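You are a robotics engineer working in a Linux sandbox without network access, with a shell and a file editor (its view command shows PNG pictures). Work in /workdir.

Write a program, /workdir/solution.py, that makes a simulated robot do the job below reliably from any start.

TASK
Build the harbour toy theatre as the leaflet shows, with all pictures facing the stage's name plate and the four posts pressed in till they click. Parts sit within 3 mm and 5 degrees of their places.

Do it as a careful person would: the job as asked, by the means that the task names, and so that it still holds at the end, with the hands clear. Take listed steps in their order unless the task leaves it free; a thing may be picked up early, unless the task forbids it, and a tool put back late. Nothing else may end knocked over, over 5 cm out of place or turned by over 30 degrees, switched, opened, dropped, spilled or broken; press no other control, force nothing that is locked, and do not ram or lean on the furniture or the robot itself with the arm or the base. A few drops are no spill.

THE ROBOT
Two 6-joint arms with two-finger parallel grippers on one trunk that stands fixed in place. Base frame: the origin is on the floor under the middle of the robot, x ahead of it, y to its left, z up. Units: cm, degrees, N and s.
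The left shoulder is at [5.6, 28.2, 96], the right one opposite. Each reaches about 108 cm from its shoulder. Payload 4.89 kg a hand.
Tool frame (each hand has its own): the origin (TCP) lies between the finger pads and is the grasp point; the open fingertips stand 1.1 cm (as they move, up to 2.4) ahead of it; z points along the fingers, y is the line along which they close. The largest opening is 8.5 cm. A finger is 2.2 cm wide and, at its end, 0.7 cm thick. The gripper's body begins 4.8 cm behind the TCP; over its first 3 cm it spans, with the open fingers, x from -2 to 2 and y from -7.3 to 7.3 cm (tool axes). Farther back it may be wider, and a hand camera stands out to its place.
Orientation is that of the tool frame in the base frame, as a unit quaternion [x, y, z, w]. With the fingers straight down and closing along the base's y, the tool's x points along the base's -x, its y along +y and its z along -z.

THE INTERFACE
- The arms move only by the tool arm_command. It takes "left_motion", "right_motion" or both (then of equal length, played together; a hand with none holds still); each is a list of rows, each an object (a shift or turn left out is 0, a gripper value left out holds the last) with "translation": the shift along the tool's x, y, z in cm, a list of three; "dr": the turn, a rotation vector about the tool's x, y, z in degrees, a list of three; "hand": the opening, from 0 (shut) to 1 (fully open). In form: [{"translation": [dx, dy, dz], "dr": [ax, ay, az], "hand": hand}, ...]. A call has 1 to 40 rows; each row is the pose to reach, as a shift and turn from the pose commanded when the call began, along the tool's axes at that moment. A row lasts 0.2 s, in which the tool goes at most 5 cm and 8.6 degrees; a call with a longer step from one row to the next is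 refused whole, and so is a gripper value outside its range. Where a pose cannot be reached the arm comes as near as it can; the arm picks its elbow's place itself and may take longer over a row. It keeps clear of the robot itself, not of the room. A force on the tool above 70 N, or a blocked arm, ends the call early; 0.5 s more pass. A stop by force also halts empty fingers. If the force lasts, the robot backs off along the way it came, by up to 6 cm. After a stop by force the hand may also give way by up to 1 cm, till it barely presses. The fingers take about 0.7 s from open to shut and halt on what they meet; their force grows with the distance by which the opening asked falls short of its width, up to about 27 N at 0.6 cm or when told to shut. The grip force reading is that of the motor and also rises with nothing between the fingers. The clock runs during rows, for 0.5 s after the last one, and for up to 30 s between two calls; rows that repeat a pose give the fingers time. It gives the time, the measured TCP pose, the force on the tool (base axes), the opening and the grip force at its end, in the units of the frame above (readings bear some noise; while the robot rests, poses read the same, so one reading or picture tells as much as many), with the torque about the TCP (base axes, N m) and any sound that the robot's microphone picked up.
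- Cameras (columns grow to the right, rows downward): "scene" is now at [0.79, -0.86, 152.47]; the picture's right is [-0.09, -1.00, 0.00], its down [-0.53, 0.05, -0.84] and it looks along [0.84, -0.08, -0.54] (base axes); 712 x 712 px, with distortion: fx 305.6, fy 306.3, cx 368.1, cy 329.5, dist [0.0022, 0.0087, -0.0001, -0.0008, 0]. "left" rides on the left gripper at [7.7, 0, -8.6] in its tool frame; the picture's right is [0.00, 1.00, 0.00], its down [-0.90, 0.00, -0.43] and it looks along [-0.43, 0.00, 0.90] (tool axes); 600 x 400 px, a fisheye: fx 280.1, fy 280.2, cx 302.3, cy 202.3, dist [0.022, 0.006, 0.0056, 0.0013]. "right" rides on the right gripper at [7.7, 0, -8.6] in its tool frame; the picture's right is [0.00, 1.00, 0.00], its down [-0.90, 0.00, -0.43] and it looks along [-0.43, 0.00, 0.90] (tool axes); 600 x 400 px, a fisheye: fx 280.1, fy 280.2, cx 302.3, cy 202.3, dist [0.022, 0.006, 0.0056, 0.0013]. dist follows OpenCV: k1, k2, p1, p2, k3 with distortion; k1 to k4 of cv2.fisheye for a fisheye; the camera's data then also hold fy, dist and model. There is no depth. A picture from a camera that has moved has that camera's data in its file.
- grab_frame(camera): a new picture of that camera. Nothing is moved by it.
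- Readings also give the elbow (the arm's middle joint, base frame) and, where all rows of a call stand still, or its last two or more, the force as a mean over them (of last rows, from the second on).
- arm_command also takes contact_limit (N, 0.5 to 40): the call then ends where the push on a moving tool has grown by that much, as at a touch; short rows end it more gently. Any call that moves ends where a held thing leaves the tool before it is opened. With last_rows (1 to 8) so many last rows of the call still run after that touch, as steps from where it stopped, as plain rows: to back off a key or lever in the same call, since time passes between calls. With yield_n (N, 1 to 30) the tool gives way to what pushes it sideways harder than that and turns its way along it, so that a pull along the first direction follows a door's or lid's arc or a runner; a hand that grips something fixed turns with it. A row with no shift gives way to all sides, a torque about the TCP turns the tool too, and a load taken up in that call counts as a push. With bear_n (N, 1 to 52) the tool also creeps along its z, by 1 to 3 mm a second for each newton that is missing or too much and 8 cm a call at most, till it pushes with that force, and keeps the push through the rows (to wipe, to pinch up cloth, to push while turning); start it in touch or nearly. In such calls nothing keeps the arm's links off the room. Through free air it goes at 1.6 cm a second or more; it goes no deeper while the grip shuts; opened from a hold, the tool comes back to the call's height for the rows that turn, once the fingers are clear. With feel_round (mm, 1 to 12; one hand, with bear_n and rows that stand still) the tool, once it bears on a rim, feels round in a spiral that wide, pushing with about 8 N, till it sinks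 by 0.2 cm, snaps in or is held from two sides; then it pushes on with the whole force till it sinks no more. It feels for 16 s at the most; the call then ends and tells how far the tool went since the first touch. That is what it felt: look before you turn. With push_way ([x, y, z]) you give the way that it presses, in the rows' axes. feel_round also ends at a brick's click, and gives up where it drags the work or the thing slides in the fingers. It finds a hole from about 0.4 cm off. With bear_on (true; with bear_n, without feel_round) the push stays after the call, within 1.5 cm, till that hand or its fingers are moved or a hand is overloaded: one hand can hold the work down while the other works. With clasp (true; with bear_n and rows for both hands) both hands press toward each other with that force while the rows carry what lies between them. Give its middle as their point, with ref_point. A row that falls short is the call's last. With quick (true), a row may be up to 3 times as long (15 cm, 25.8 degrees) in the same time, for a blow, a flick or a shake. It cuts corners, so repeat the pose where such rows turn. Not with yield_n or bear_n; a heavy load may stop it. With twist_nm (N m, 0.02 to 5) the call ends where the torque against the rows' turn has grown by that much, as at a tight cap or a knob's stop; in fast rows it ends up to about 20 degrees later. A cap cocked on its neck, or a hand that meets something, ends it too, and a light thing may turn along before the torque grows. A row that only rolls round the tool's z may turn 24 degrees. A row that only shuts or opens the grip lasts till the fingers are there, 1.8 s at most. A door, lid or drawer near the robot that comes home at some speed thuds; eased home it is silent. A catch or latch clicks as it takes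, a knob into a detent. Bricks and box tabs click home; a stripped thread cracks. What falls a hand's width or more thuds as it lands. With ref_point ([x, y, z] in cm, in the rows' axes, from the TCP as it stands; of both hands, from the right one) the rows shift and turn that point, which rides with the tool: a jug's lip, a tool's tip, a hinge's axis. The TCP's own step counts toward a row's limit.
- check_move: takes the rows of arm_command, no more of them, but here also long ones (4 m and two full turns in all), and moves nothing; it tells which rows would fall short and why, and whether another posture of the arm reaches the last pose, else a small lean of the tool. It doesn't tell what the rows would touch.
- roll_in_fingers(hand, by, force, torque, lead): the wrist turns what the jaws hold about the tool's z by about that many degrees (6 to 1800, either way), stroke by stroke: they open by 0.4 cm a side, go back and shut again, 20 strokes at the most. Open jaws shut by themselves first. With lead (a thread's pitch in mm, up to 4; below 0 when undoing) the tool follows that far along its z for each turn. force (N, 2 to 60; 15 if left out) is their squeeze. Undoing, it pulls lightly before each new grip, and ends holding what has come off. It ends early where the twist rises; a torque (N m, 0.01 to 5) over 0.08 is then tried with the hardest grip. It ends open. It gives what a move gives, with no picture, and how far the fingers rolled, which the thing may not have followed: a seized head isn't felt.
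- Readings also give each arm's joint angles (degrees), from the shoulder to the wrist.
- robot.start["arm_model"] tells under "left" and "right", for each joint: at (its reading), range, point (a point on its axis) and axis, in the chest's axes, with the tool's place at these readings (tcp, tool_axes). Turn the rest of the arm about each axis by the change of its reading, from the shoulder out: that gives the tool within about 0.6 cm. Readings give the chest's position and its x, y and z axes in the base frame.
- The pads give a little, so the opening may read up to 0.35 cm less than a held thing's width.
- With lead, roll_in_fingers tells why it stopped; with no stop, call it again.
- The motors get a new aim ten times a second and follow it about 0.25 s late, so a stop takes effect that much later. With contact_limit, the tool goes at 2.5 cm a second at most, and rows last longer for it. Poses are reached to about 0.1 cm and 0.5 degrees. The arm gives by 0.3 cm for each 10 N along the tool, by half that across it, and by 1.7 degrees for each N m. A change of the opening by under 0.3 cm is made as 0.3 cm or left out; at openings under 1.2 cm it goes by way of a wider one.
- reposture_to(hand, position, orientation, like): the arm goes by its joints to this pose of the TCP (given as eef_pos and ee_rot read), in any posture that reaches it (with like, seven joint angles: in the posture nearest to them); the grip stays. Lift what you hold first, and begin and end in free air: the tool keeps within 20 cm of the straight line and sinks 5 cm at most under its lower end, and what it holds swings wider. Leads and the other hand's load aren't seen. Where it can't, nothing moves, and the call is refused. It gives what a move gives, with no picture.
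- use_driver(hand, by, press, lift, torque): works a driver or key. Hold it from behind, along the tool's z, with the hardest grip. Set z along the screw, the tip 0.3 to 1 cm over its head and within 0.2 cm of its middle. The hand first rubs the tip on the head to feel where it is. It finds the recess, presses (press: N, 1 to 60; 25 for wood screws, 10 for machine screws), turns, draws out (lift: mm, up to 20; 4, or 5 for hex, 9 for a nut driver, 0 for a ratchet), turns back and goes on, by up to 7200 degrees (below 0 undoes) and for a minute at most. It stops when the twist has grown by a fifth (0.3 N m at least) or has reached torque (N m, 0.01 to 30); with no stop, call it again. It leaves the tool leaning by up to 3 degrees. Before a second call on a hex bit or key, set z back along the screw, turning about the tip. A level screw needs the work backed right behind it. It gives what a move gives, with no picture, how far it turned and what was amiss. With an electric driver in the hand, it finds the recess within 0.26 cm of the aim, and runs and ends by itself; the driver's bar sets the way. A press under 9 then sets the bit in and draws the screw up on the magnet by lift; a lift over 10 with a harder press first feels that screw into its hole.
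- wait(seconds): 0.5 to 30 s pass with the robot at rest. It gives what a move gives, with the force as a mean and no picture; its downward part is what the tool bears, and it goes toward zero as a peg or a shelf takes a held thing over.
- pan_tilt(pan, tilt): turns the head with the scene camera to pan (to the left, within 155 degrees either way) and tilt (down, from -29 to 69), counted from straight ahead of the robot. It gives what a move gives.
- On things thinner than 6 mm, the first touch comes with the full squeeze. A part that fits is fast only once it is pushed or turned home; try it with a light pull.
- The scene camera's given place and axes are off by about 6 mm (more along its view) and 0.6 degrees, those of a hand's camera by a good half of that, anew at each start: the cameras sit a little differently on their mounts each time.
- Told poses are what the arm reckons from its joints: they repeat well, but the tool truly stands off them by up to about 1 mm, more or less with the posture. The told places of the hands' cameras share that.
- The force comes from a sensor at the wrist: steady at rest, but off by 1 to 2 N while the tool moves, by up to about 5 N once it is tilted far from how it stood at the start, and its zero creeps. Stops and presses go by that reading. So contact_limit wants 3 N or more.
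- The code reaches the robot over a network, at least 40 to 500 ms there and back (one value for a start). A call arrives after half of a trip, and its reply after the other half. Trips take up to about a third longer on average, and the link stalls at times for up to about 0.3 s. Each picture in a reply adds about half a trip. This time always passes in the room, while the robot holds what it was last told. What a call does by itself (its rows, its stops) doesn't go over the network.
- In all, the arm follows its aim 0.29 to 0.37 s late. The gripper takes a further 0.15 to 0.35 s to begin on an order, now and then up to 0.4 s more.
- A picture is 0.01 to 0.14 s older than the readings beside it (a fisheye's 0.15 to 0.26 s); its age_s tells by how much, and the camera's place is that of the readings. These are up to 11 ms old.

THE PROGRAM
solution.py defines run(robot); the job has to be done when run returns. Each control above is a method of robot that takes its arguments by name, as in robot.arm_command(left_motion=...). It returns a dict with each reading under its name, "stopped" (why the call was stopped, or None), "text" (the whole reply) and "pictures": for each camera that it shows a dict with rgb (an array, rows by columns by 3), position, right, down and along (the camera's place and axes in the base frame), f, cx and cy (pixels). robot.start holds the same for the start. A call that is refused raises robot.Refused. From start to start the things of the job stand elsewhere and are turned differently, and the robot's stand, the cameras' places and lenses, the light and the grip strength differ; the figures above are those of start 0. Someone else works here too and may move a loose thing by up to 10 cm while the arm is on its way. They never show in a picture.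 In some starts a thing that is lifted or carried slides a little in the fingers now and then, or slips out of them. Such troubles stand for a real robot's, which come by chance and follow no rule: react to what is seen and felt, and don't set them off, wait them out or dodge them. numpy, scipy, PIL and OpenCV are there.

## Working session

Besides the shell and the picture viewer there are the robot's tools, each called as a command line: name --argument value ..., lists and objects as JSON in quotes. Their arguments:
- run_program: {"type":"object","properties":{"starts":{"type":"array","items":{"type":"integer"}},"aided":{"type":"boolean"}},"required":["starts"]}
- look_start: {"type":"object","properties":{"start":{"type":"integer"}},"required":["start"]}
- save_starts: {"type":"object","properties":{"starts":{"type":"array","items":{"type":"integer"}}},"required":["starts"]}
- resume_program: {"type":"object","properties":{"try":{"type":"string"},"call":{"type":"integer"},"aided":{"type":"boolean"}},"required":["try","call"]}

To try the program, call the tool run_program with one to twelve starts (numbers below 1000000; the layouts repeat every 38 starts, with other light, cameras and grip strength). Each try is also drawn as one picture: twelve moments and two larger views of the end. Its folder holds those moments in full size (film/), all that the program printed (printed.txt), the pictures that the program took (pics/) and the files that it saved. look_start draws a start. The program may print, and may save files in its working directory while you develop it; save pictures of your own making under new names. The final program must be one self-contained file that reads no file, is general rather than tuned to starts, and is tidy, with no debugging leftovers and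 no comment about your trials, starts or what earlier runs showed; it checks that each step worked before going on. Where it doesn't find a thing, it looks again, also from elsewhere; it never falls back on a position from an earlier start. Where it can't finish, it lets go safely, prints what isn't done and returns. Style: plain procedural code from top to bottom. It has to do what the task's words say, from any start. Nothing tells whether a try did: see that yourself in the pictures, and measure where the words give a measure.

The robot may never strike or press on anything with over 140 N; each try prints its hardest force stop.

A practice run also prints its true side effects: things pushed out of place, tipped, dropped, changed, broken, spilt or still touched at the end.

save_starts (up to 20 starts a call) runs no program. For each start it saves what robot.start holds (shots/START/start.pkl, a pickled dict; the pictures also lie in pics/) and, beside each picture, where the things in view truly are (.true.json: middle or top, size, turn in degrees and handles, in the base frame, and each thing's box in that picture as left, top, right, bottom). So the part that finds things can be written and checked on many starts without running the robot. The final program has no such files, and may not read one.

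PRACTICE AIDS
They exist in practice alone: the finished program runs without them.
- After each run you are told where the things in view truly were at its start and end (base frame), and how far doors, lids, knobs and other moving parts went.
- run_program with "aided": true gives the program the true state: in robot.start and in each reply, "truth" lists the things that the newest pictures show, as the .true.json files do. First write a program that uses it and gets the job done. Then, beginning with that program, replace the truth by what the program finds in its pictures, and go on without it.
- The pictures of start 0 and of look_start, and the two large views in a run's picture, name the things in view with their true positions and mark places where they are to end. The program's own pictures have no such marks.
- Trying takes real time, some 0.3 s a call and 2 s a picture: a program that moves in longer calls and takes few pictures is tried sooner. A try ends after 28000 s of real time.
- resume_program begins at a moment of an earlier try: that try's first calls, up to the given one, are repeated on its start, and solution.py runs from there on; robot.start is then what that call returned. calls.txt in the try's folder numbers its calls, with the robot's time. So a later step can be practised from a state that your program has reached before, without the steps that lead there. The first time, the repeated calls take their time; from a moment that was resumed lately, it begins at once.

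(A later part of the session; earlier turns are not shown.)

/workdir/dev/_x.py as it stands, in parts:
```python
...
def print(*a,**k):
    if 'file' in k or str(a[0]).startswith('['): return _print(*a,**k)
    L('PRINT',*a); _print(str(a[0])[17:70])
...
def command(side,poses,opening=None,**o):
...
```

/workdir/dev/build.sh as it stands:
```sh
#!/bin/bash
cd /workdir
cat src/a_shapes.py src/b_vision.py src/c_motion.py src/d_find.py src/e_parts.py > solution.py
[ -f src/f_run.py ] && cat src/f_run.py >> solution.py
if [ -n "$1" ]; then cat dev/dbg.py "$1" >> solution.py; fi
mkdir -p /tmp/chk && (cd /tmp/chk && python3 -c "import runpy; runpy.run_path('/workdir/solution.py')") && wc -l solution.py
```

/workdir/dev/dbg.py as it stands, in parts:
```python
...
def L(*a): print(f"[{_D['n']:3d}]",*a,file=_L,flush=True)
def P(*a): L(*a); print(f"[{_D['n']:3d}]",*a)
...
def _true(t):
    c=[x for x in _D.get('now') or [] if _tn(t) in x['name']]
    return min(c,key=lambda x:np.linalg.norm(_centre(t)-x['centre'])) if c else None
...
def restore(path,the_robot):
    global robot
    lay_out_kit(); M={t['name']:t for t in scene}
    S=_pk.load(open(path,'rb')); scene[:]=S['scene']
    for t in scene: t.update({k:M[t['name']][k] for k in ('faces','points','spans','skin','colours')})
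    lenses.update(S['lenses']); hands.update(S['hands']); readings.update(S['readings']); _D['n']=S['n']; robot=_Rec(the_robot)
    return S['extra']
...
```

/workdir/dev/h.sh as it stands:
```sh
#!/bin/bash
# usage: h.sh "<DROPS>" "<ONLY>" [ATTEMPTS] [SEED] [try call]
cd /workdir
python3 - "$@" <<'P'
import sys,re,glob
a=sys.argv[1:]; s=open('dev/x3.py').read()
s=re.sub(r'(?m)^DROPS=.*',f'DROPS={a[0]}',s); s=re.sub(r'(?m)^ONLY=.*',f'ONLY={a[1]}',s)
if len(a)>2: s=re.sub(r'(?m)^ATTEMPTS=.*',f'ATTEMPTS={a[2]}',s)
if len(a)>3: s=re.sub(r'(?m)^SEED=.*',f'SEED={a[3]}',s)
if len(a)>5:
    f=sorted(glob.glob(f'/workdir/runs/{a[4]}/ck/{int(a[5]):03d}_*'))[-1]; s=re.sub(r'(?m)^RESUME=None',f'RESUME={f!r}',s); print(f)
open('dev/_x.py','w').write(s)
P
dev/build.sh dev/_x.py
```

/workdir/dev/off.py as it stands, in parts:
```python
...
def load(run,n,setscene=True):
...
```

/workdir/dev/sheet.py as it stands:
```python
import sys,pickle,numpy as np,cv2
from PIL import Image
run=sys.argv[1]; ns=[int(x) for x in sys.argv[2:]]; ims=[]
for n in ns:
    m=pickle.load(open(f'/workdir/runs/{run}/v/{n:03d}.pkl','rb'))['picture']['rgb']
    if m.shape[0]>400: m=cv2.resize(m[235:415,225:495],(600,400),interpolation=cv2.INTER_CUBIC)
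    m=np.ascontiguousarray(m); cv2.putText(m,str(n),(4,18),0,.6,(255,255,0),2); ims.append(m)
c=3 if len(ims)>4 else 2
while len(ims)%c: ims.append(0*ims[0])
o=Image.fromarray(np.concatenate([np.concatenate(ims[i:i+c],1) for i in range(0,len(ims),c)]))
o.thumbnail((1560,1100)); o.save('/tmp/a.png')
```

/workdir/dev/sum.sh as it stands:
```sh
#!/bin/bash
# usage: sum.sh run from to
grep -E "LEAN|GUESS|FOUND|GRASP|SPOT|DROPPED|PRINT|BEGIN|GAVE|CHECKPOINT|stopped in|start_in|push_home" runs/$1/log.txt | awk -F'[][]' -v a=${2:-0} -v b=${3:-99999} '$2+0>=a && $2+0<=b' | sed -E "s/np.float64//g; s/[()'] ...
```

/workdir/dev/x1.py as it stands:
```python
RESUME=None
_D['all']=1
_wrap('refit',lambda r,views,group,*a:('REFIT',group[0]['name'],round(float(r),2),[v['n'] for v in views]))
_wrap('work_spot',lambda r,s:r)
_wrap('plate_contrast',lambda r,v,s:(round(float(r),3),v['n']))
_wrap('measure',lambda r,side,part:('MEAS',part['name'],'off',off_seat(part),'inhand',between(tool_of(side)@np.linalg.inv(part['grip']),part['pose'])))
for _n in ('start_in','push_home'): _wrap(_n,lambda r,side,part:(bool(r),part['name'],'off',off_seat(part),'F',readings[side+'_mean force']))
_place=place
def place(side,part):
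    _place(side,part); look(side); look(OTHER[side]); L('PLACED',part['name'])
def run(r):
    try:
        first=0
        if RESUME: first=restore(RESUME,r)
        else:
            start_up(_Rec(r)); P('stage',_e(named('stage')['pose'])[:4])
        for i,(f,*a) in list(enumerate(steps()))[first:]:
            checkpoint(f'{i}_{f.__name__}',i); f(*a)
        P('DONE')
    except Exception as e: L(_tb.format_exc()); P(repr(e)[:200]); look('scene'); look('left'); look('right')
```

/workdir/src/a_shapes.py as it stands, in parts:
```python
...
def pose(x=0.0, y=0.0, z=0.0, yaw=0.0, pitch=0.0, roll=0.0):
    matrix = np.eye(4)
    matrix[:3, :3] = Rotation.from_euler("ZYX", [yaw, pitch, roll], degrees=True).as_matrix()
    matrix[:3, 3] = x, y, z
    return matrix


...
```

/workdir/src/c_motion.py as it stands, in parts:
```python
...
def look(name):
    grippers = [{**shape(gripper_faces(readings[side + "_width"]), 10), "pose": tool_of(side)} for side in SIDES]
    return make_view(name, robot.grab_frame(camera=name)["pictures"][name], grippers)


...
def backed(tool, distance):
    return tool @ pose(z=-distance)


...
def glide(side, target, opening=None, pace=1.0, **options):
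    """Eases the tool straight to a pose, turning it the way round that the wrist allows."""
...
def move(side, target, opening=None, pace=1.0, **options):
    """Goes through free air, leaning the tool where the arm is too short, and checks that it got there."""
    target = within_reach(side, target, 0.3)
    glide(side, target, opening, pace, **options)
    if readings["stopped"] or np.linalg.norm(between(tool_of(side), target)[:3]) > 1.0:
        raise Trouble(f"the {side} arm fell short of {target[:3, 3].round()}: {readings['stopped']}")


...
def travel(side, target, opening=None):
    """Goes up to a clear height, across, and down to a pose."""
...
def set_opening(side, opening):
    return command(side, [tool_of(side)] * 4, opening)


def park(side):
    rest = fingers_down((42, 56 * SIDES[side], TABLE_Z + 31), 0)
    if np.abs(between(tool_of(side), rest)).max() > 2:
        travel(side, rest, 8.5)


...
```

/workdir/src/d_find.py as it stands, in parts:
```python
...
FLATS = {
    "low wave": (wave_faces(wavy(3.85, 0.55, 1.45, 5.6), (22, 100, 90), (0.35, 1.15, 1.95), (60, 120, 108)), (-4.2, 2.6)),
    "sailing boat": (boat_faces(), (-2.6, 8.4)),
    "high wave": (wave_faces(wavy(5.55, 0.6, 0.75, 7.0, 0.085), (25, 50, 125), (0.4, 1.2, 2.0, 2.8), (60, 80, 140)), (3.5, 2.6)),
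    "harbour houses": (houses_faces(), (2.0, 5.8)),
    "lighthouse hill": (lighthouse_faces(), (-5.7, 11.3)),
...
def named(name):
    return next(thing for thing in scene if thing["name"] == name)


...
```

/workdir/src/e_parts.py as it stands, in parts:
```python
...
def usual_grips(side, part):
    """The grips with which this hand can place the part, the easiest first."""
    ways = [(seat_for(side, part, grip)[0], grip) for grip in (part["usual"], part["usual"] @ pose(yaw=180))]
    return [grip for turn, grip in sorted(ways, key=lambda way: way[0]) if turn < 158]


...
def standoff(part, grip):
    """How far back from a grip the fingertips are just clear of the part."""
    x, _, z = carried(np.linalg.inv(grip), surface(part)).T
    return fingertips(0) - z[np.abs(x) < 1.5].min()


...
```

```bash
cd /workdir && cut -c1-230 runs/035_start85/log.txt | grep -v "^\[...\] \(align\|search\)" | grep -v "arm_command l {} .* w 8.51    t" | grep -v "REFIT', 'night sky', [0-9.]*, \[[0-9]*, [0-9]*, " | sed -n 28,100p
```

```text
[299] best_fit ('FOUND', 'night sky', [295, 297, 299], 0.87, 0.69, ([47.01, 24.48, 74.32]), ([-110.21,   -0.48,   89.69]), ([47.2, 24.6, 74.2], -110.0, 90, 'ERR', 0.25))
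[299] choose_grasp ('GRASP', 'night sky', None)
[299] BEGIN take_at_edge
[300] arm_command l {} [38.58, 13.3, 97.03] F [-0.55, 2.35, -2.42] w 3.01    t 775.6
[301] arm_command l {} [38.58, 13.33, 74.2] F [-1.02, 2.21, -2.43] w 3.01    t 778.7
[302] arm_command l {'contact_limit': 8} [39.41, 18.72, 74.16] F [-0.72, 1.67, -2.59] w 3.01    t 782.2
[303] arm_command l {} [39.41, 18.74, 74.26] F [-0.56, 1.8, -1.34] w 0.38    t 785.0
[304] TRUTHMOVE night sky flat [47.1, 24.6, 94.2] -110.0 90 by 20.0
[304] arm_command l {} [39.38, 18.79, 94.22] F [-0.63, 2.06, -3.14] w 0.38    HELD [-0.1 -0.  -0.1] tilt 90 t 787.9
[304] END take_at_edge
[304] BEGIN hand_over
[305] TRUTHMOVE night sky flat [66.8, 29.4, 104.0] -110.0 90 by 22.5
[305] arm_command l {} [59.06, 23.52, 104.03] F [-0.65, 2.0, -3.22] w 0.38    HELD [-0.2 -0.  -0.1] tilt 90 t 791.0
[306] arm_command l {} [59.04, 23.55, 104.04] F [-0.13, 0.29, -1.28] w 0.38    HELD [-0.7 -0.   0.6] tilt 119 t 796.1
[307] arm_command l {} [58.98, 23.56, 103.97] F [-0.67, -0.4, -0.71] w 0.38    HELD [-0.7 -0.1  0.6] tilt 46 t 801.2
[308] arm_command r {} [59.02, 5.32, 108.73] F [0.87, 1.1, 2.55] w 2.85    HELD [-0.7 -0.1  0.6] tilt 46 t 807.1
[310] refit ('REFIT', 'night sky', 0.8, [309, 310])
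[311] arm_command r {} [58.99, 9.32, 104.89] F [1.01, 1.28, 3.15] w 2.85    HELD [-0.6 -0.   0.2] tilt 46 t 810.9
[313] refit ('REFIT', 'night sky', 0.75, [312, 313])
[314] arm_command r {} [59.02, 12.63, 102.21] F [0.7, 1.51, 2.97] w 2.85    HELD [-0.6 -0.  -0.1] tilt 46 t 814.7
[316] refit ('REFIT', 'night sky', 0.71, [315, 316])
[317] arm_command r {} [59.13, 13.03, 102.19] F [0.88, 1.11, 2.67] w 2.85    HELD [-0.7  0.  -0.5] tilt 46 t 818.3
[318] arm_command r {'contact_limit': 8} [58.95, 17.06, 98.74] F [0.98, 1.32, 3.01] w 2.85    HELD [-0.7  0.  -0.5] tilt 46 t 821.7
[319] arm_command r {} [59.0, 17.09, 98.7] F [2.67, 1.5, 3.09] w 0.38    HELD [-0.7  0.  -0.4] tilt 46 t 824.5
[320] arm_command l {} [58.99, 23.56, 103.96] F [-1.34, -0.46, 0.0] w 1.89    HELD [-0.6  0.1 -0.3] tilt 46 t 826.6
[321] arm_command l {} [58.96, 32.81, 111.54] F [-0.67, -0.57, 0.45] w 1.89    HELD [-0.6  0.1 -0.4] tilt 46 t 828.9
[322] arm_command l {} [41.93, 56.0, 105.18] F [-0.54, -0.17, -0.41] w 8.48    HELD [-0.6  0.1 -0.3] tilt 46 t 834.4
[322] END hand_over
[323] arm_command r {} [58.94, 17.07, 108.76] F [0.85, 1.36, 1.7] w 0.38    HELD [-0.6  0.1 -0.4] tilt 46 t 836.7
[324] TRUTHMOVE night sky flat [65.0, 9.5, 102.5] 178.0 26 by 15.6
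[324] arm_command r {} [64.42, 6.82, 108.03] F [0.28, 0.75, 0.83] w 0.38    HELD [-0.6 -0.1 -0.4] tilt 26 t 841.9
[325] TRUTHMOVE night sky flat [69.8, -2.7, 101.0] -90.0 5 by 15.3
[325] arm_command r {} [69.9, -3.43, 107.21] F [-0.46, -0.09, 0.12] w 0.38    HELD [-0.7 -0.1 -0.4] tilt 5 t 847.0
[326] arm_command l {} [54.66, 7.13, 99.89] F [0.07, -0.47, 0.46] w 8.48    HELD [-0.7 -0.1 -0.4] tilt 5 t 851.9
[328] refit ('REFIT', 'stage', 0.74, [327, 328])
[328] refit ('REFIT', 'night sky', 0.67, [327, 328])
[328] measure ('MEAS', 'night sky', 'off', ([-1.41, -0.24, 18.65, -0.16,  4.84,  0.34]), 'inhand', ([-1.45, -0.07, -0.32,  0.02,  4.48, -0.01]))
[329] arm_command r {} [69.89, -3.44, 108.01] F [-0.09, -0.12, -0.44] w 0.38    HELD [0.1 0.  0. ] tilt 5 t 857.5
[330] arm_command r {} [70.1, -3.71, 107.46] F [-0.53, -0.42, -0.28] w 0.38    HELD [0.1 0.  0. ] tilt 0 t 859.2
[331] arm_command l {} [54.86, 7.27, 99.66] F [0.17, -0.48, 0.77] w 8.48    HELD [ 0.1 -0.   0. ] tilt 0 t 860.9
[333] refit ('REFIT', 'stage', 0.74, [332, 333])
[333] refit ('REFIT', 'night sky', 0.68, [332, 333])
[333] measure ('MEAS', 'night sky', 'off', ([ 0.  , -0.05, 18.87, -0.13,  0.11,  0.33]), 'inhand', ([-1.45, -0.07, -0.23,  0.02,  4.49, -0.01]))
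[334] TRUTHMOVE night sky flat [70.1, -3.5, 84.4] -90.0 0 by 16.9
[334] arm_command r {'contact_limit': 8} [70.17, -3.74, 90.55] F [-0.57, -0.47, -0.05] w 0.38    HELD [ 0.1 -0.  -0.1] tilt 0 t 872.7
[336] refit ('REFIT', 'stage', 0.68, [335, 336])
[336] refit ('REFIT', 'night sky', 0.62, [335, 336])
[336] measure ('MEAS', 'night sky', 'off', ([ 0.18,  0.28,  1.85,  0.25,  0.1 , -0.11]), 'inhand', ([-1.33,  0.01, -0.3 , -0.  ,  4.54,  0.  ]))
[337] arm_command r {} [69.93, -3.53, 90.18] F [-0.51, -0.49, 0.05] w 0.38    HELD [ 0.  -0.1 -0. ] tilt 1 t 878.3
[338] arm_command r {} [70.06, -3.49, 89.41] F [-0.57, 0.14, 0.07] w 0.38    HELD [ 0.1 -0.  -0.1] tilt 1 t 881.0
[338] start_in (True, 'night sky', 'off', ([ 0.  ,  0.05,  0.71, -0.24, -0.22, -0.13]), 'F', [-0.57, 0.14, 0.07])
[339] arm_command r {} [70.1, -3.55, 88.82] F [-1.18, -2.56, 5.6] w 0.38    HELD [ 0.1 -0.1 -0.1] tilt 0 t 882.9
[340] arm_command r {} [70.05, -3.54, 88.81] F [-0.18, -0.49, 1.72] w 0.38    HELD [ 0.1 -0.1 -0.1] tilt 0 t 884.6
[342] refit ('REFIT', 'stage', 0.7, [341, 342])
[342] refit ('REFIT', 'night sky', 0.66, [341, 342])
[342] measure ('MEAS', 'night sky', 'off', ([-0.02, -0.03,  0.17, -0.07, -0.35, -0.13]), 'inhand', ([-1.36, -0.11, -0.2 ,  0.03,  4.2 , -0.01]))
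[342] push_home (True, 'night sky', 'off', ([-0.02, -0.03,  0.17, -0.07, -0.35, -0.13]), 'F', [-0.18, -0.49, 1.72])
[343] arm_command r {} [70.04, -3.52, 88.69] F [-0.47, -0.43, 1.0] w 1.41    HELD [ 0.2  0.3 -0. ] tilt 2 t 890.4
[344] arm_command r {} [70.04, -3.53, 88.7] F [-0.41, -0.33, 0.79] w 0.8    HELD [ 0.2  0.1 -0. ] tilt 1 t 892.5
[345] arm_command r {} [70.06, -3.52, 95.2] F [-0.76, -0.44, 0.03] w 0.8    t 895.1
[345] DONE
```

```bash
cd /workdir && dev/h.sh "{}" None 6 0 && grep -n "^LOST\|^RESUME\|^DROPS\|^ONLY" solution.py; cat dev/s.sh
```

```text
1998 solution.py
1911:RESUME=None
1913:DROPS={}
1915:ONLY=None
1961:LOST=None
#!/bin/bash
# short summary
cd /workdir; dev/sum.sh $1 ${2:-0} ${3:-99999} 400 | grep -v -E "start_in True|push_home True|BEGIN let_go|SPOT.*True.*ERR,0\.[0-2]|GUESS.*ERR,0\.|CHECKPOINT.*(park|straighten|holder)" | sed -E 's/stopped in row [0-9]+ [a-z]+ hand: the force on the tool changed by as much as w/TOUCH/; s/arm_command //; s/time.*cpu.*//; s/,\[[0-9]+,[0-9]+,[0-9]+(,[0-9]+)?\]//; s/ ,/,/g; s/\[ /[/g; s/; trying the.*//' | cut -c1-${4:-175}
```

run_program --starts '[78,85,92,40]' --aided true

```text
start 78: the program ran to its end; ended at 1527 s after 548 calls; force stops 0; side effects: none; picture: runs/036_start78/film.png
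truly, at the start (base frame, cm): toy theatre stage middle [88.9, -11.0, 75.0], turned 32.0 degrees; low wave flat middle [85.4, 15.4, 76.8], turned -87.0 degrees; sailing boat flat middle [92.4, 15.8, 80.5], turned -87.0 degrees; high wave flat middle [81.9, 15.2, 78.0], turned -87.0 degrees; harbour houses flat middle [88.9, 15.6, 79.9], turned -87.0 degrees; lighthouse hill flat middle [95.9, 16.0, 81.7], turned -87.0 degrees; night sky flat middle [99.4, 16.2, 82.4], turned -87.0 degrees; blue side rail middle [87.0, -40.2, 74.8], turned -89.0 degrees; blue side rail middle [92.2, -44.0, 74.8], turned -87.0 degrees; plain back beam middle [97.1, -41.8, 74.8], turned -88.0 degrees; sunburst front beam middle [102.1, -41.7, 76.6], turned -88.0 degrees; red theatre post middle [81.4, -33.4, 83.7], turned -88.0 degrees; red theatre post middle [81.6, -39.4, 83.7], turned -88.0 degrees; red theatre post middle [81.8, -45.4, 83.7], turned -88.0 degrees; red theatre post middle [82.0, -51.4, 83.7], turned -88.0 degrees
truly, at the end (base frame, cm): toy theatre stage middle [63.1, -4.4, 75.0], turned 32.0 degrees; low wave flat middle [65.9, -8.8, 77.0], turned 32.0 degrees; sailing boat flat middle [64.7, -7.0, 80.7], turned 32.0 degrees; high wave flat middle [63.7, -5.2, 78.2], turned 32.0 degrees; harbour houses flat middle [62.5, -3.5, 80.1], turned 32.0 degrees; lighthouse hill flat middle [61.4, -1.7, 81.9], turned 32.0 degrees; night sky flat middle [60.3, 0.1, 82.6], turned 32.0 degrees; blue side rail middle [54.1, -9.8, 91.5], turned -58.0 degrees; blue side rail middle [71.9, 1.2, 91.5], turned -58.0 degrees; plain back beam middle [59.9, 0.6, 92.4], turned 32.0 degrees; sunburst front beam middle [66.2, -9.3, 94.2], turned 32.0 degrees; red theatre post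 middle [51.1, -5.0, 84.1], turned 32.0 degrees; red theatre post middle [68.9, 6.1, 84.1], turned 47.0 degrees; red theatre post middle [57.2, -14.8, 84.1], turned 32.0 degrees; red theatre post middle [75.0, -3.7, 84.1], turned 49.0 degrees
[548] DONE

start 85: the program ran to its end; ended at 1405 s after 528 calls; force stops 0; side effects: none; picture: runs/036_start85/film.png
truly, at the start (base frame, cm): toy theatre stage middle [93.2, -2.1, 75.0], turned -89.0 degrees; low wave flat middle [80.6, 26.6, 76.8], turned -83.0 degrees; sailing boat flat middle [87.6, 27.5, 80.5], turned -83.0 degrees; high wave flat middle [77.1, 26.2, 78.0], turned -83.0 degrees; harbour houses flat middle [84.1, 27.1, 79.9], turned -83.0 degrees; lighthouse hill flat middle [91.0, 28.0, 81.7], turned -83.0 degrees; night sky flat middle [94.5, 28.4, 82.4], turned -83.0 degrees; blue side rail middle [81.3, -28.2, 74.8], turned -77.0 degrees; blue side rail middle [86.9, -35.5, 74.8], turned -89.0 degrees; plain back beam middle [91.9, -33.5, 74.8], turned -90.0 degrees; sunburst front beam middle [96.9, -33.5, 76.6], turned -90.0 degrees; red theatre post middle [76.5, -24.5, 83.7], turned -90.0 degrees; red theatre post middle [76.5, -30.5, 83.7], turned -90.0 degrees; red theatre post middle [76.5, -36.5, 83.7], turned -90.0 degrees; red theatre post middle [76.5, -42.5, 83.7], turned -90.0 degrees; scenery holder middle [85.8, 27.3, 74.9], turned -83.0 degrees
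truly, at the end (base frame, cm): toy theatre stage middle [64.8, -3.4, 75.0], turned -89.0 degrees; low wave flat middle [59.5, -3.5, 77.0], turned -89.0 degrees; sailing boat flat middle [61.6, -3.5, 80.7], turned -89.0 degrees; high wave flat middle [63.7, -3.5, 78.2], turned -89.0 degrees; harbour houses flat middle [65.8, -3.4, 80.1], turned -89.0 degrees; lighthouse hill flat middle [67.9, -3.4, 81.9], turned -89.0 degrees; night sky flat middle [70.0, -3.3, 82.6], turned -89.0 degrees; blue side rail middle [64.6, 7.0, 91.5], turned 1.0 degrees; blue side rail middle [64.9, -13.9, 91.5], turned 1.0 degrees; plain back beam middle [70.6, -3.3, 92.4], turned 91.0 degrees; sunburst front beam middle [59.0, -3.5, 94.2], turned -89.0 degrees; red theatre post middle [58.8, 7.0, 84.1], turned -89.0 degrees; red theatre post middle [70.4, 7.1, 84.1], turned -89.0 degrees; red theatre post middle [59.1, -14.0, 84.1], turned 104.0 degrees; red theatre post middle [70.7, -13.9, 84.1], turned 91.0 degrees
[528] DONE

start 92: the program ran to its end; ended at 1482 s after 584 calls; force stops 0; side effects: none; picture: runs/036_start92/film.png
truly, at the start (base frame, cm): toy theatre stage middle [79.6, -2.2, 75.0], turned 30.0 degrees; low wave flat middle [80.7, 25.3, 76.8], turned -97.0 degrees; sailing boat flat middle [87.6, 24.4, 80.5], turned -97.0 degrees; high wave flat middle [77.2, 25.7, 78.0], turned -97.0 degrees; harbour houses flat middle [84.1, 24.8, 79.9], turned -97.0 degrees; lighthouse hill flat middle [91.1, 23.9, 81.7], turned -97.0 degrees; night sky flat middle [94.6, 23.5, 82.4], turned -97.0 degrees; blue side rail middle [81.9, -30.4, 74.8], turned -94.0 degrees; blue side rail middle [86.7, -34.6, 74.8], turned -92.0 degrees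; plain back beam middle [91.7, -32.9, 74.8], turned -93.0 degrees; sunburst front beam middle [96.7, -33.2, 76.6], turned -93.0 degrees; red theatre post middle [76.8, -23.1, 83.7], turned -93.0 degrees; red theatre post middle [76.5, -29.1, 83.7], turned -93.0 degrees; red theatre post middle [76.2, -35.1, 83.7], turned -93.0 degrees; red theatre post middle [75.9, -41.1, 83.7], turned -93.0 degrees; theatre frame tray middle [86.4, -32.6, 74.8], turned -93.0 degrees
truly, at the end (base frame, cm): toy theatre stage middle [65.1, -3.1, 75.0], turned 29.0 degrees; low wave flat middle [67.6, -7.7, 77.0], turned 29.0 degrees; sailing boat flat middle [66.6, -5.9, 80.7], turned 29.0 degrees; high wave flat middle [65.6, -4.0, 78.2], turned 29.0 degrees; harbour houses flat middle [64.6, -2.3, 80.1], turned 29.0 degrees; lighthouse hill flat middle [63.6, -0.4, 81.9], turned 29.0 degrees; night sky flat middle [62.6, 1.5, 82.6], turned 29.0 degrees; blue side rail middle [55.9, -8.1, 91.5], turned -61.0 degrees; blue side rail middle [74.3, 2.0, 91.5], turned -61.0 degrees; plain back beam middle [62.3, 2.0, 92.4], turned -151.0 degrees; sunburst front beam middle [67.8, -8.3, 94.2], turned 28.0 degrees; red theatre post middle [53.1, -3.1, 84.1], turned 20.0 degrees; red theatre post middle [71.5, 7.0, 84.1], turned 29.0 degrees; red theatre post middle [58.6, -13.3, 84.1], turned 29.0 degrees; red theatre post middle [77.1, -3.2, 84.1], turned 29.0 degrees
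plain beam: the right arm fell short of [ 92. -33. 10
[584] DONE

start 40: the program ran to its end; ended at 1450 s after 542 calls; force stops 0; side effects: none; picture: runs/036_start40/film.png
truly, at the start (base frame, cm): toy theatre stage middle [88.9, -11.0, 75.0], turned 32.0 degrees; low wave flat middle [85.4, 15.4, 76.8], turned -87.0 degrees; sailing boat flat middle [92.4, 15.8, 80.5], turned -87.0 degrees; high wave flat middle [81.9, 15.2, 78.0], turned -87.0 degrees; harbour houses flat middle [88.9, 15.6, 79.9], turned -87.0 degrees; lighthouse hill flat middle [95.9, 16.0, 81.7], turned -87.0 degrees; night sky flat middle [99.4, 16.2, 82.4], turned -87.0 degrees; blue side rail middle [87.0, -40.2, 74.8], turned -89.0 degrees; blue side rail middle [92.2, -44.0, 74.8], turned -87.0 degrees; plain back beam middle [97.1, -41.8, 74.8], turned -88.0 degrees; sunburst front beam middle [102.1, -41.7, 76.6], turned -88.0 degrees; red theatre post middle [81.4, -33.4, 83.7], turned -88.0 degrees; red theatre post middle [81.6, -39.4, 83.7], turned -88.0 degrees; red theatre post middle [81.8, -45.4, 83.7], turned -88.0 degrees; red theatre post middle [82.0, -51.4, 83.7], turned -88.0 degrees
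truly, at the end (base frame, cm): toy theatre stage middle [63.8, -5.0, 75.0], turned 29.0 degrees; low wave flat middle [66.4, -9.6, 77.0], turned 29.0 degrees; sailing boat flat middle [65.4, -7.8, 80.7], turned 29.0 degrees; high wave flat middle [64.3, -5.9, 78.2], turned 29.0 degrees; harbour houses flat middle [63.3, -4.1, 80.1], turned 29.0 degrees; lighthouse hill flat middle [62.3, -2.3, 81.9], turned 29.0 degrees; night sky flat middle [61.3, -0.4, 82.6], turned 29.0 degrees; blue side rail middle [54.6, -10.1, 91.5], turned -60.0 degrees; blue side rail middle [73.0, 0.2, 91.5], turned -61.0 degrees; plain back beam middle [60.9, 0.1, 92.4], turned 29.0 degrees; sunburst front beam middle [66.7, -10.1, 94.2], turned 29.0 degrees; red theatre post middle [51.8, -5.1, 84.1], turned 22.0 degrees; red theatre post middle [70.1, 5.2, 84.1], turned 29.0 degrees; red theatre post middle [57.4, -15.2, 84.1], turned 28.0 degrees; red theatre post middle [75.8, -5.0, 84.1], turned 29.0 degrees
[542] DONE
```

```bash
cd /workdir && for s in 78 85 92 40; do echo == $s; grep "LEAN\|PRINT\|heard: thud" runs/036_start$s/log.txt | sed -E "s/lean_of \('LEAN', //; s/\(\[[^]]*\], [-0-9.]*, /true tilt /" | cut -c1-200; done
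```

```text
== 78
[478] 'night sky', 0.2, true tilt 0, 'ERR', 0.1))
[480] 'lighthouse hill', 0.3, true tilt 0, 'ERR', 0.03))
[482] 'sailing boat', 0.0, true tilt 0, 'ERR', 0.16))
[513] 'night sky', 0.2, true tilt 0, 'ERR', 0.12))
[515] 'lighthouse hill', 0.4, true tilt 0, 'ERR', 0.08))
== 85
[457] 'night sky', -0.1, true tilt 0, 'ERR', 0.21))
[459] 'lighthouse hill', 0.0, true tilt 0, 'ERR', 0.15))
[461] 'sailing boat', -0.5, true tilt 0, 'ERR', 0.18))
[493] 'night sky', -0.0, true tilt 0, 'ERR', 0.16))
[495] 'lighthouse hill', 0.1, true tilt 0, 'ERR', 0.16))
== 92
[481] 'night sky', 0.1, true tilt 3, 'ERR', 0.49))
[485] 'lighthouse hill', 0.1, true tilt 0, 'ERR', 0.06))
[487] 'sailing boat', -0.4, true tilt 0, 'ERR', 0.11))
[520] 'night sky', -3.0, true tilt 3, 'ERR', 0.39))
[527] 'night sky', 0.2, true tilt 0, 'ERR', 0.18))
[531] 'lighthouse hill', 0.2, true tilt 0, 'ERR', 0.08))
[544] arm_command r {} [91.64, -32.8, 98.75] F [0.1, -0.1, -0.3] w 0.0 stopped in row 8 (right hand): the held thing left the tool; the commanded  heard: thud  HELD [  0.1   0.2 -22. ] tilt 0 t 1366.6
[544] PRINT Trouble with the plain beam: the right arm fell short of [ 92. -33. 103.]: stopped in row 8 (right hand): the held thing left the tool; the commanded pose is now the measured one.
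== 40
[473] 'night sky', 0.2, true tilt 0, 'ERR', 0.06))
[475] 'lighthouse hill', 0.3, true tilt 0, 'ERR', 0.03))
[477] 'sailing boat', -0.0, true tilt 0, 'ERR', 0.15))
[508] 'night sky', 0.1, true tilt 0, 'ERR', 0.09))
[510] 'lighthouse hill', 0.3, true tilt 0, 'ERR', 0.09))
```

```bash
cd /workdir && sed -n '/^\[47[5-9]\]\|^\[48[0-5]\]/p' runs/036_start92/log.txt | cut -c1-220; cat dev/t23.py; python3 dev/sheet.py 036_start92 479 481 520 527
```

```text
[475] align ([474, 475], [('stage', ([65.02, -3.17, 75.79, 28.65,  0.04,  0.04]))], ([0.58]))
[475] align ([474, 475], [('stage', ([65.02, -3.17, 75.79, 28.66,  0.04,  0.04]))], ([0.58]))
[475] search stage 0.72 [65.13 -2.92 76.   28.55  0.    0.  ]
[475] align ([474, 475], [('stage', ([65.02, -3.17, 75.79, 28.66,  0.05,  0.04]))], ([0.58]))
[475] refit ('REFIT', 'stage', 0.6, [474, 475])
[475] align ([474, 475], [('rail 2', ([ 74.31,   1.95,  90.95, -61.34,   0.15,   0.12]))], ([0.75]))
[475] align ([474, 475], [('rail 2', ([ 74.31,   1.95,  90.95, -61.34,   0.15,   0.12]))], ([0.75]))
[475] search rail 2 0.86 [ 74.37   1.89  91.03 -61.34   0.37   0.12]
[475] align ([474, 475], [('rail 2', ([ 74.31,   1.95,  90.95, -61.34,   0.15,   0.12]))], ([0.74]))
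[475] refit ('REFIT', 'rail 2', 0.8, [474, 475])
[475] align ([474, 475], [('stage', ([65.04, -3.16, 75.77, 28.65,  0.13,  0.06])), ('rail 2', ([ 74.32,   1.94,  90.91, -61.34,   0.01,   0.12]))], ([0.58, 0.77]))
[475] measure ('MEAS', 'rail 2', 'off', ([-0.04,  0.05,  0.17,  0.25, -0.05,  0.01]), 'inhand', ([-0.02, -0.02, -0.02,  0.  , -0.46,  0.  ]))
[475] push_home (True, 'rail 2', 'off', ([-0.04,  0.05,  0.17,  0.25, -0.05,  0.01]), 'F', [-0.22, -0.68, 2.33])
[476] arm_command r {} [74.38, 1.92, 93.25] F [0.42, -0.35, 0.56] w 3.0    HELD [-0.1 -0.   0.2] tilt 0 t 1179.1
[477] arm_command r {} [74.38, 1.94, 96.2] F [0.27, -0.17, -0.3] w 3.0    t 1180.9
[477] CHECKPOINT 15_straighten time 1180.9 cpu 171
[478] arm_command r {} [74.42, 1.92, 96.96] F [0.61, -0.59, -0.35] w 3.0    t 1182.5
[479] arm_command r {} [42.03, -55.97, 105.05] F [0.6, -0.24, -0.65] w 8.53    t 1188.4
[480] arm_command l {} [62.56, 1.55, 103.4] F [0.65, 0.73, 0.12] w 8.48    t 1195.6
[481] align ([481], [('stage', ([65.07, -3.15, 76.18, 28.57,  0.  , -0.03]))], ([0.43]))
[481] align ([481], [('stage', ([65.07, -3.15, 76.18, 28.57,  0.  , -0.03]))], ([0.43]))
[481] search stage 0.36 [64.83 -3.1  76.   29.26  0.    0.  ]
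[481] align ([481], [('stage', ([65.07, -3.15, 76.18, 28.58,  0.  , -0.03]))], ([0.43]))
[481] refit ('REFIT', 'stage', 0.42, [481])
[481] align ([481], [('night sky', ([62.56,  1.46, 74.98, 28.57,  0.  ,  0.08]))], ([0.25]))
[481] align ([481], [('night sky', ([62.56,  1.46, 74.98, 28.57,  0.  ,  0.08]))], ([0.25]))
[481] search night sky 0.73 [62.56  1.46 74.98 28.57  0.    1.52]
[481] align ([481], [('night sky', ([62.56,  1.47, 74.98, 28.57,  0.  ,  0.09]))], ([0.25]))
[481] refit ('REFIT', 'night sky', 0.29, [481])
[481] lean_of ('LEAN', 'night sky', 0.1, ([62.4, 1.9, 82.6], 29.0, 3, 'ERR', 0.49))
[482] arm_command l {} [58.5, -3.16, 102.53] F [0.76, 0.31, -0.13] w 8.48    t 1198.8
[483] align ([483], [('stage', ([65.17, -3.18, 76.  , 28.51,  0.01, -0.  ]))], ([0.25]))
[483] align ([483], [('stage', ([65.17, -3.18, 76.  , 28.56,  0.01,  0.  ]))], ([0.26]))
[483] search stage 0.42 [65.2  -3.07 76.   27.96  0.    0.  ]
[483] align ([483], [('stage', ([65.17, -3.18, 76.  , 28.56,  0.01,  0.  ]))], ([0.26]))
[483] refit ('REFIT', 'stage', 0.3, [483])
[484] arm_command l {} [63.41, -1.83, 98.85] F [0.11, 0.7, 0.25] w 8.48    t 1203.8
[485] align ([485], [('stage', ([65.09, -3.17, 76.01, 28.56, -0.03, -0.01]))], ([0.6]))
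[485] align ([485], [('stage', ([65.1 , -3.17, 76.01, 28.55, -0.03, -0.01]))], ([0.6]))
[485] search stage 0.73 [65.07 -3.15 76.   28.57  0.    0.  ]
[485] align ([485], [('stage', ([65.1 , -3.17, 76.01, 28.55, -0.03, -0.01]))], ([0.6]))
[485] refit ('REFIT', 'stage', 0.65, [485])
[485] align ([485], [('lighthouse hill', ([63.59, -0.4 , 74.81, 28.56, -0.03, -0.27]))], ([0.02]))
[485] align ([485], [('lighthouse hill', ([63.59, -0.4 , 74.81, 28.55, -0.03,  0.08]))], ([0.18]))
[485] search lighthouse hill 0.0 [63.59 -0.4  74.81 28.56 -0.03 -0.01]
[485] align ([485], [('lighthouse hill', ([63.59, -0.4 , 74.81, 28.55, -0.03,  0.08]))], ([0.18]))
[485] refit ('REFIT', 'lighthouse hill', 0.08, [485])
[485] lean_of ('LEAN', 'lighthouse hill', 0.1, ([63.6, -0.4, 81.9], 29.0, 0, 'ERR', 0.06))
exec(open('/workdir/dev/off.py').read())
from PIL import Image
run,name=sys.argv[1:3]; rows=[]
for n in map(int,sys.argv[3:]):
    v=load(run,n); t=named(name)
    if t['on'] in (named('tray'),named('holder')): sight([v],t['on'])
    sh=align([v],[[t]],[(1,1,.05,.1,.1,3)])[0]; r=resemblance([v],[t]); 
    v2={**v,'relit':True}; print(n,sh,r,'relit',align([v2],[[t]],[np.zeros(6)])[0],resemblance([v2],[t]))
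    px=project(v,carried(t['pose'],t['points'])); c=((px.min(0)+px.max(0))/2).astype(int); h=int(min(max(np.ptp(px,axis=0).max()/2+15,60),195)); c=c.clip(h,(600-h,400-h))
    g=np.indices((2*h,2*h))[::-1].reshape(2,-1).T+c-h
    mod=np.nan_to_num(cast(v,g.astype(float))[1]).reshape(2*h,2*h,3).astype(np.uint8); im=v['picture']['rgb'][c[1]-h:c[1]+h,c[0]-h:c[0]+h]
    rows.append(np.concatenate([cv2.resize(x,(380,380),interpolation=cv2.INTER_CUBIC) for x in (im,mod)],0))
Image.fromarray(np.concatenate(rows,1)).save('/tmp/a.png')Traceback (most recent call last):
  File "/workdir/dev/sheet.py", line 5, in <module>
    m=pickle.load(open(f'/workdir/runs/{run}/v/{n:03d}.pkl','rb'))['picture']['rgb']
                  ~~~~^^^^^^^^^^^^^^^^^^^^^^^^^^^^^^^^^^^^^^^^^^^
FileNotFoundError: [Errno 2] No such file or directory: '/workdir/runs/036_start92/v/479.pkl'
```

View /tmp/a.png

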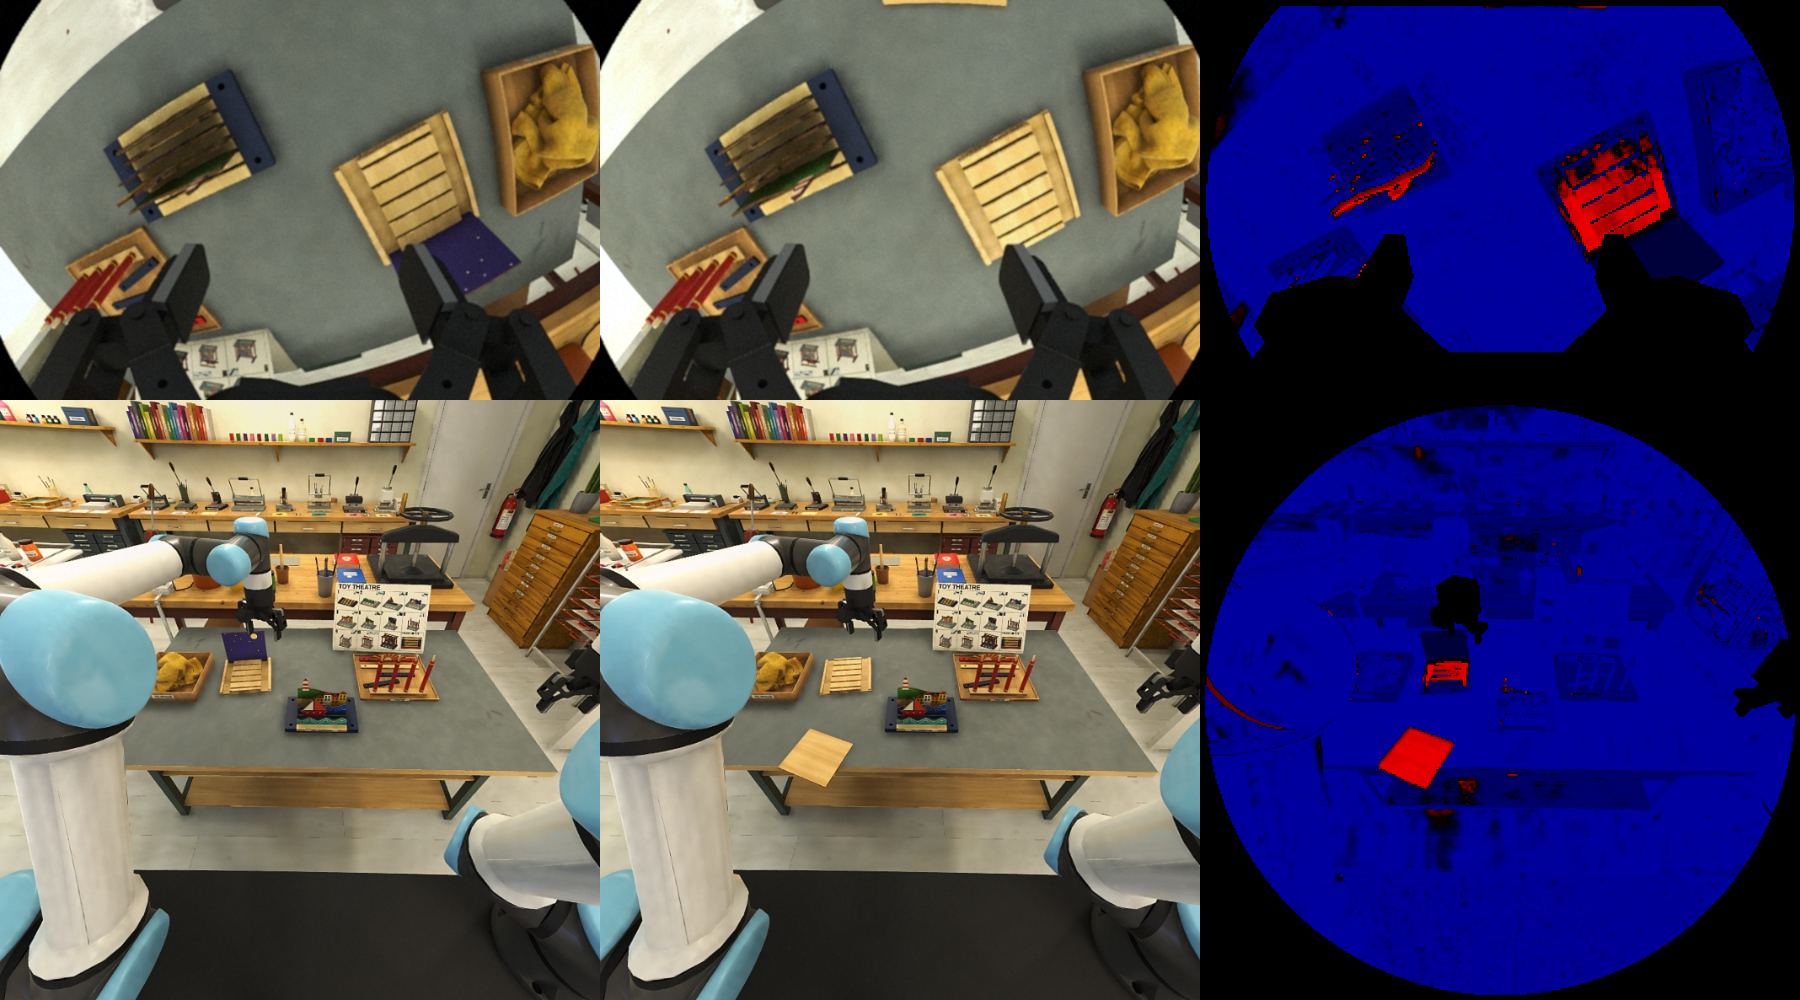

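```bash
cd /workdir && rm /tmp/a.png; python3 dev/sheet.py 036_start92 481 483 485 520
```

```text
(no output)
```

View /tmp/a.png

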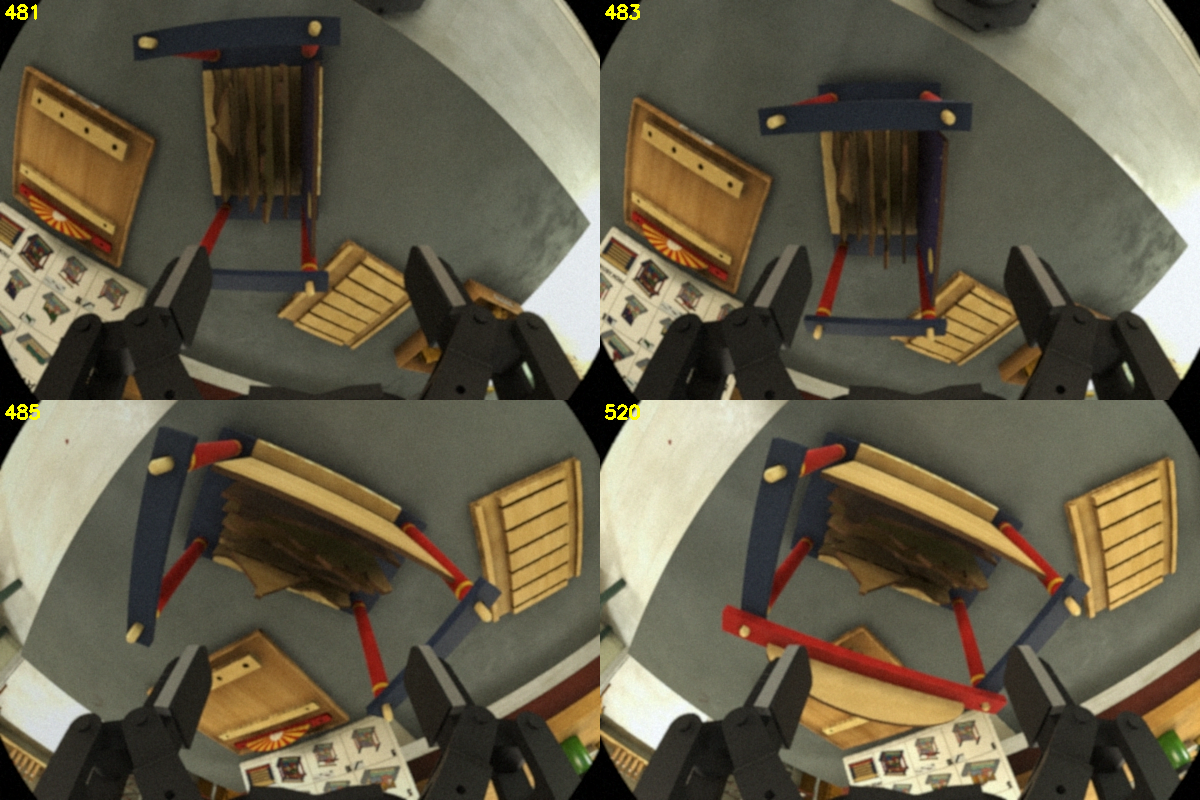

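```bash
cd /workdir && python3 - <<'P'
import pickle,glob
last=None
for f in sorted(glob.glob('runs/036_start92/v/*.pkl')):
    T=pickle.load(open(f,'rb'))['truth'] or []
    s={t['name'][:5]:t['tilt'] for t in T if 'flat' in t['name']}
    if int(f[-7:-4])>240 and 'night' in s and s['night']!=last: print(f[-7:-4],s); last=s['night']
P
ls runs/036_start92/ck runs/036_start85/ck runs/036_start78/ck runs/036_start40/ck | grep straighten
cat > dev/x6.py <<'P'
RESUME=None
def shots(tag):
    sky=named('night sky'); grip=usual_grips('left',sky)[0]
    for dy,up in ((-10,12),(-15,12),(-20,12)):
        travel('left',backed(sky['pose']@pose(y=dy)@grip,standoff(sky,grip)-1.2+up),8.5)
        v=look('left'); L('SHOT',tag,dy,v['n'],[(n,_true(named(n))['tilt'] if _true(named(n)) else None) for n in FLATS])
def tip(name,aside):
    flat=named(name); grip=usual_grips('left',flat)[0]; grip=backed(grip,standoff(flat,grip)-1.2); h=flat['points'][:,2].max()
    travel('left',backed(flat['pose']@grip,12),8.5)
    move('left',backed(flat['pose']@grip,2.5),flat['thickness']+.125*h)
    glide('left',flat['pose']@grip,contact_limit=5); set_opening('left',flat['thickness']+.35)
    tool=flat['pose']@pose(y=aside*h/15.6)@grip
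    command('left',[tool]*4); move('left',backed(tool,4),pace=.5)
def run(r):
    try:
        restore(RESUME,r); park('right'); shots('asis')
        for aside in (0.75,-0.75):
            for n in ("night sky", "lighthouse hill", "sailing boat"): tip(n,aside*(-1 if n[0]=='l' else 1))
            shots(aside)
    except Exception as e: L(_tb.format_exc()); P(repr(e)[:200])
P
cat dev/res.sh
```

```text
244 {'low w': 0, 'saili': 0, 'high ': 0, 'harbo': 0, 'light': 0, 'night': 0}
333 {'low w': 0, 'saili': 0, 'high ': 0, 'harbo': 0, 'light': 0, 'night': 3}
527 {'low w': 0, 'saili': 0, 'high ': 0, 'harbo': 0, 'light': 0, 'night': 0}
469_15_straighten.pkl
505_17_straighten.pkl
474_15_straighten.pkl
510_17_straighten.pkl
453_15_straighten.pkl
490_17_straighten.pkl
477_15_straighten.pkl
515_17_straighten.pkl
#!/bin/bash
# usage: res.sh <try> <call> [x-file]   builds a debug solution that resumes from that checkpoint
cd /workdir
f=$(ls runs/$1/ck/$(printf %03d $2)_* | tail -1)
sed "s#^RESUME=None#RESUME='/workdir/$f'#" ${3:-dev/x1.py} > dev/_x.py
dev/build.sh dev/_x.py; echo $f
```

```bash
cd /workdir && ls runs/036_start92/ck | grep "_9_\|_10_"; sed -n '/^\[3[12][0-9]\]\|^\[33[0-3]\]/p' runs/036_start92/log.txt | grep -v "^\[...\] \(align\|search\|refit\)" | cut -c1-200 | tail -22; dev/res.sh 036_start92 477 dev/x6.py
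```

```text
303_9_install.pkl
330_10_install.pkl
[315] TRUTHMOVE red theatre post [76.6, -23.1, 106.4] -93.0 0 by 20.7
[315] arm_command r {} [76.61, -22.96, 111.52] F [0.11, -0.09, -0.37] w 1.6    HELD [  6.3   0.2 -22.8] tilt 0 t 762.9
[316] TRUTHMOVE red theatre post [53.2, -2.9, 106.5] 20.0 0 by 30.9
[316] arm_command r {} [53.02, -2.97, 111.69] F [0.34, -0.18, -0.26] w 1.55    HELD [  8.3 -34.  -23.1] tilt 0 t 769.1
[317] arm_command r {} [52.89, -3.08, 108.96] F [0.38, 0.16, -0.21] w 1.55    HELD [ 0.1  0.  -0.1] tilt 0 t 770.7
[318] arm_command l {} [45.3, 13.66, 100.26] F [-0.34, 1.12, 1.02] w 8.48    HELD [ 0.2 -0.  -0.1] tilt 0 t 775.3
[320] measure ('MEAS', 'post 1', 'off', ([ 0.04, -0.07, 19.86, -0.14, -0.18,  0.26]), 'inhand', ([ 0.11,  0.01, -0.14, -0.  , -0.19,  0.  ]))
[321] TRUTHMOVE red theatre post [53.0, -2.9, 85.9] 20.0 0 by 17.9
[321] arm_command r {'contact_limit': 8} [52.87, -3.01, 91.13] F [0.08, 0.5, -0.36] w 1.55    HELD [ 0.1  0.  -0.1] tilt 0 t 786.3
[323] measure ('MEAS', 'post 1', 'off', ([-0.04,  0.05,  1.96,  0.09,  0.37, -0.17]), 'inhand', ([ 0.14,  0.02, -0.24, -0.01, -0.06,  0.  ]))
[324] arm_command r {} [52.73, -3.02, 90.67] F [-0.02, 0.33, -0.32] w 1.55    HELD [ 0.1 -0.   0.1] tilt 0 t 790.5
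[325] arm_command r {} [52.95, -3.06, 89.88] F [-0.06, -0.42, 0.12] w 1.55    HELD [ 0.  -0.   0.1] tilt 0 t 793.1
[325] start_in (True, 'post 1', 'off', ([ 0.11, -0.09,  0.71, -0.13, -0.05, -0.17]), 'F', [-0.06, -0.42, 0.12])
[326] arm_command r {} [53.0, -3.0, 89.36] F [-0.07, 0.3, 9.36] w 1.55    HELD [ 0.1 -0.   0.1] tilt 1 t 794.9
[327] arm_command r {} [52.98, -3.01, 89.25] F [-1.92, 0.09, 14.65] w 1.55  heard: snap  HELD [ 0.1 -0.   0.1] tilt 1 t 796.6
[328] arm_command r {} [52.94, -3.05, 89.25] F [-1.26, 1.96, 1.54] w 1.55    HELD [ 0.  -0.   0.1] tilt 1 t 798.2
[328] push_home (True, 'post 1', 'off', ([ 0.17, -0.06,  0.08, -0.07, -0.3 , -0.17]), 'F', [-1.26, 1.96, 1.54])
[329] arm_command r {} [52.94, -3.05, 89.25] F [0.03, 0.54, 0.39] w 2.65    HELD [ 0.  -0.   0.1] tilt 0 t 800.2
[330] arm_command r {} [52.99, -3.05, 97.84] F [0.34, -0.02, -0.09] w 2.65    t 802.7
[330] CHECKPOINT 10_install time 802.7 cpu 117
[331] arm_command l {} [41.83, 56.03, 104.89] F [0.44, 0.39, -0.38] w 8.48    t 807.3
[332] arm_command r {} [69.39, -19.96, 105.71] F [0.79, 0.0, 0.34] w 8.53    t 810.5
1930 solution.py
runs/036_start92/ck/477_15_straighten.pkl
```

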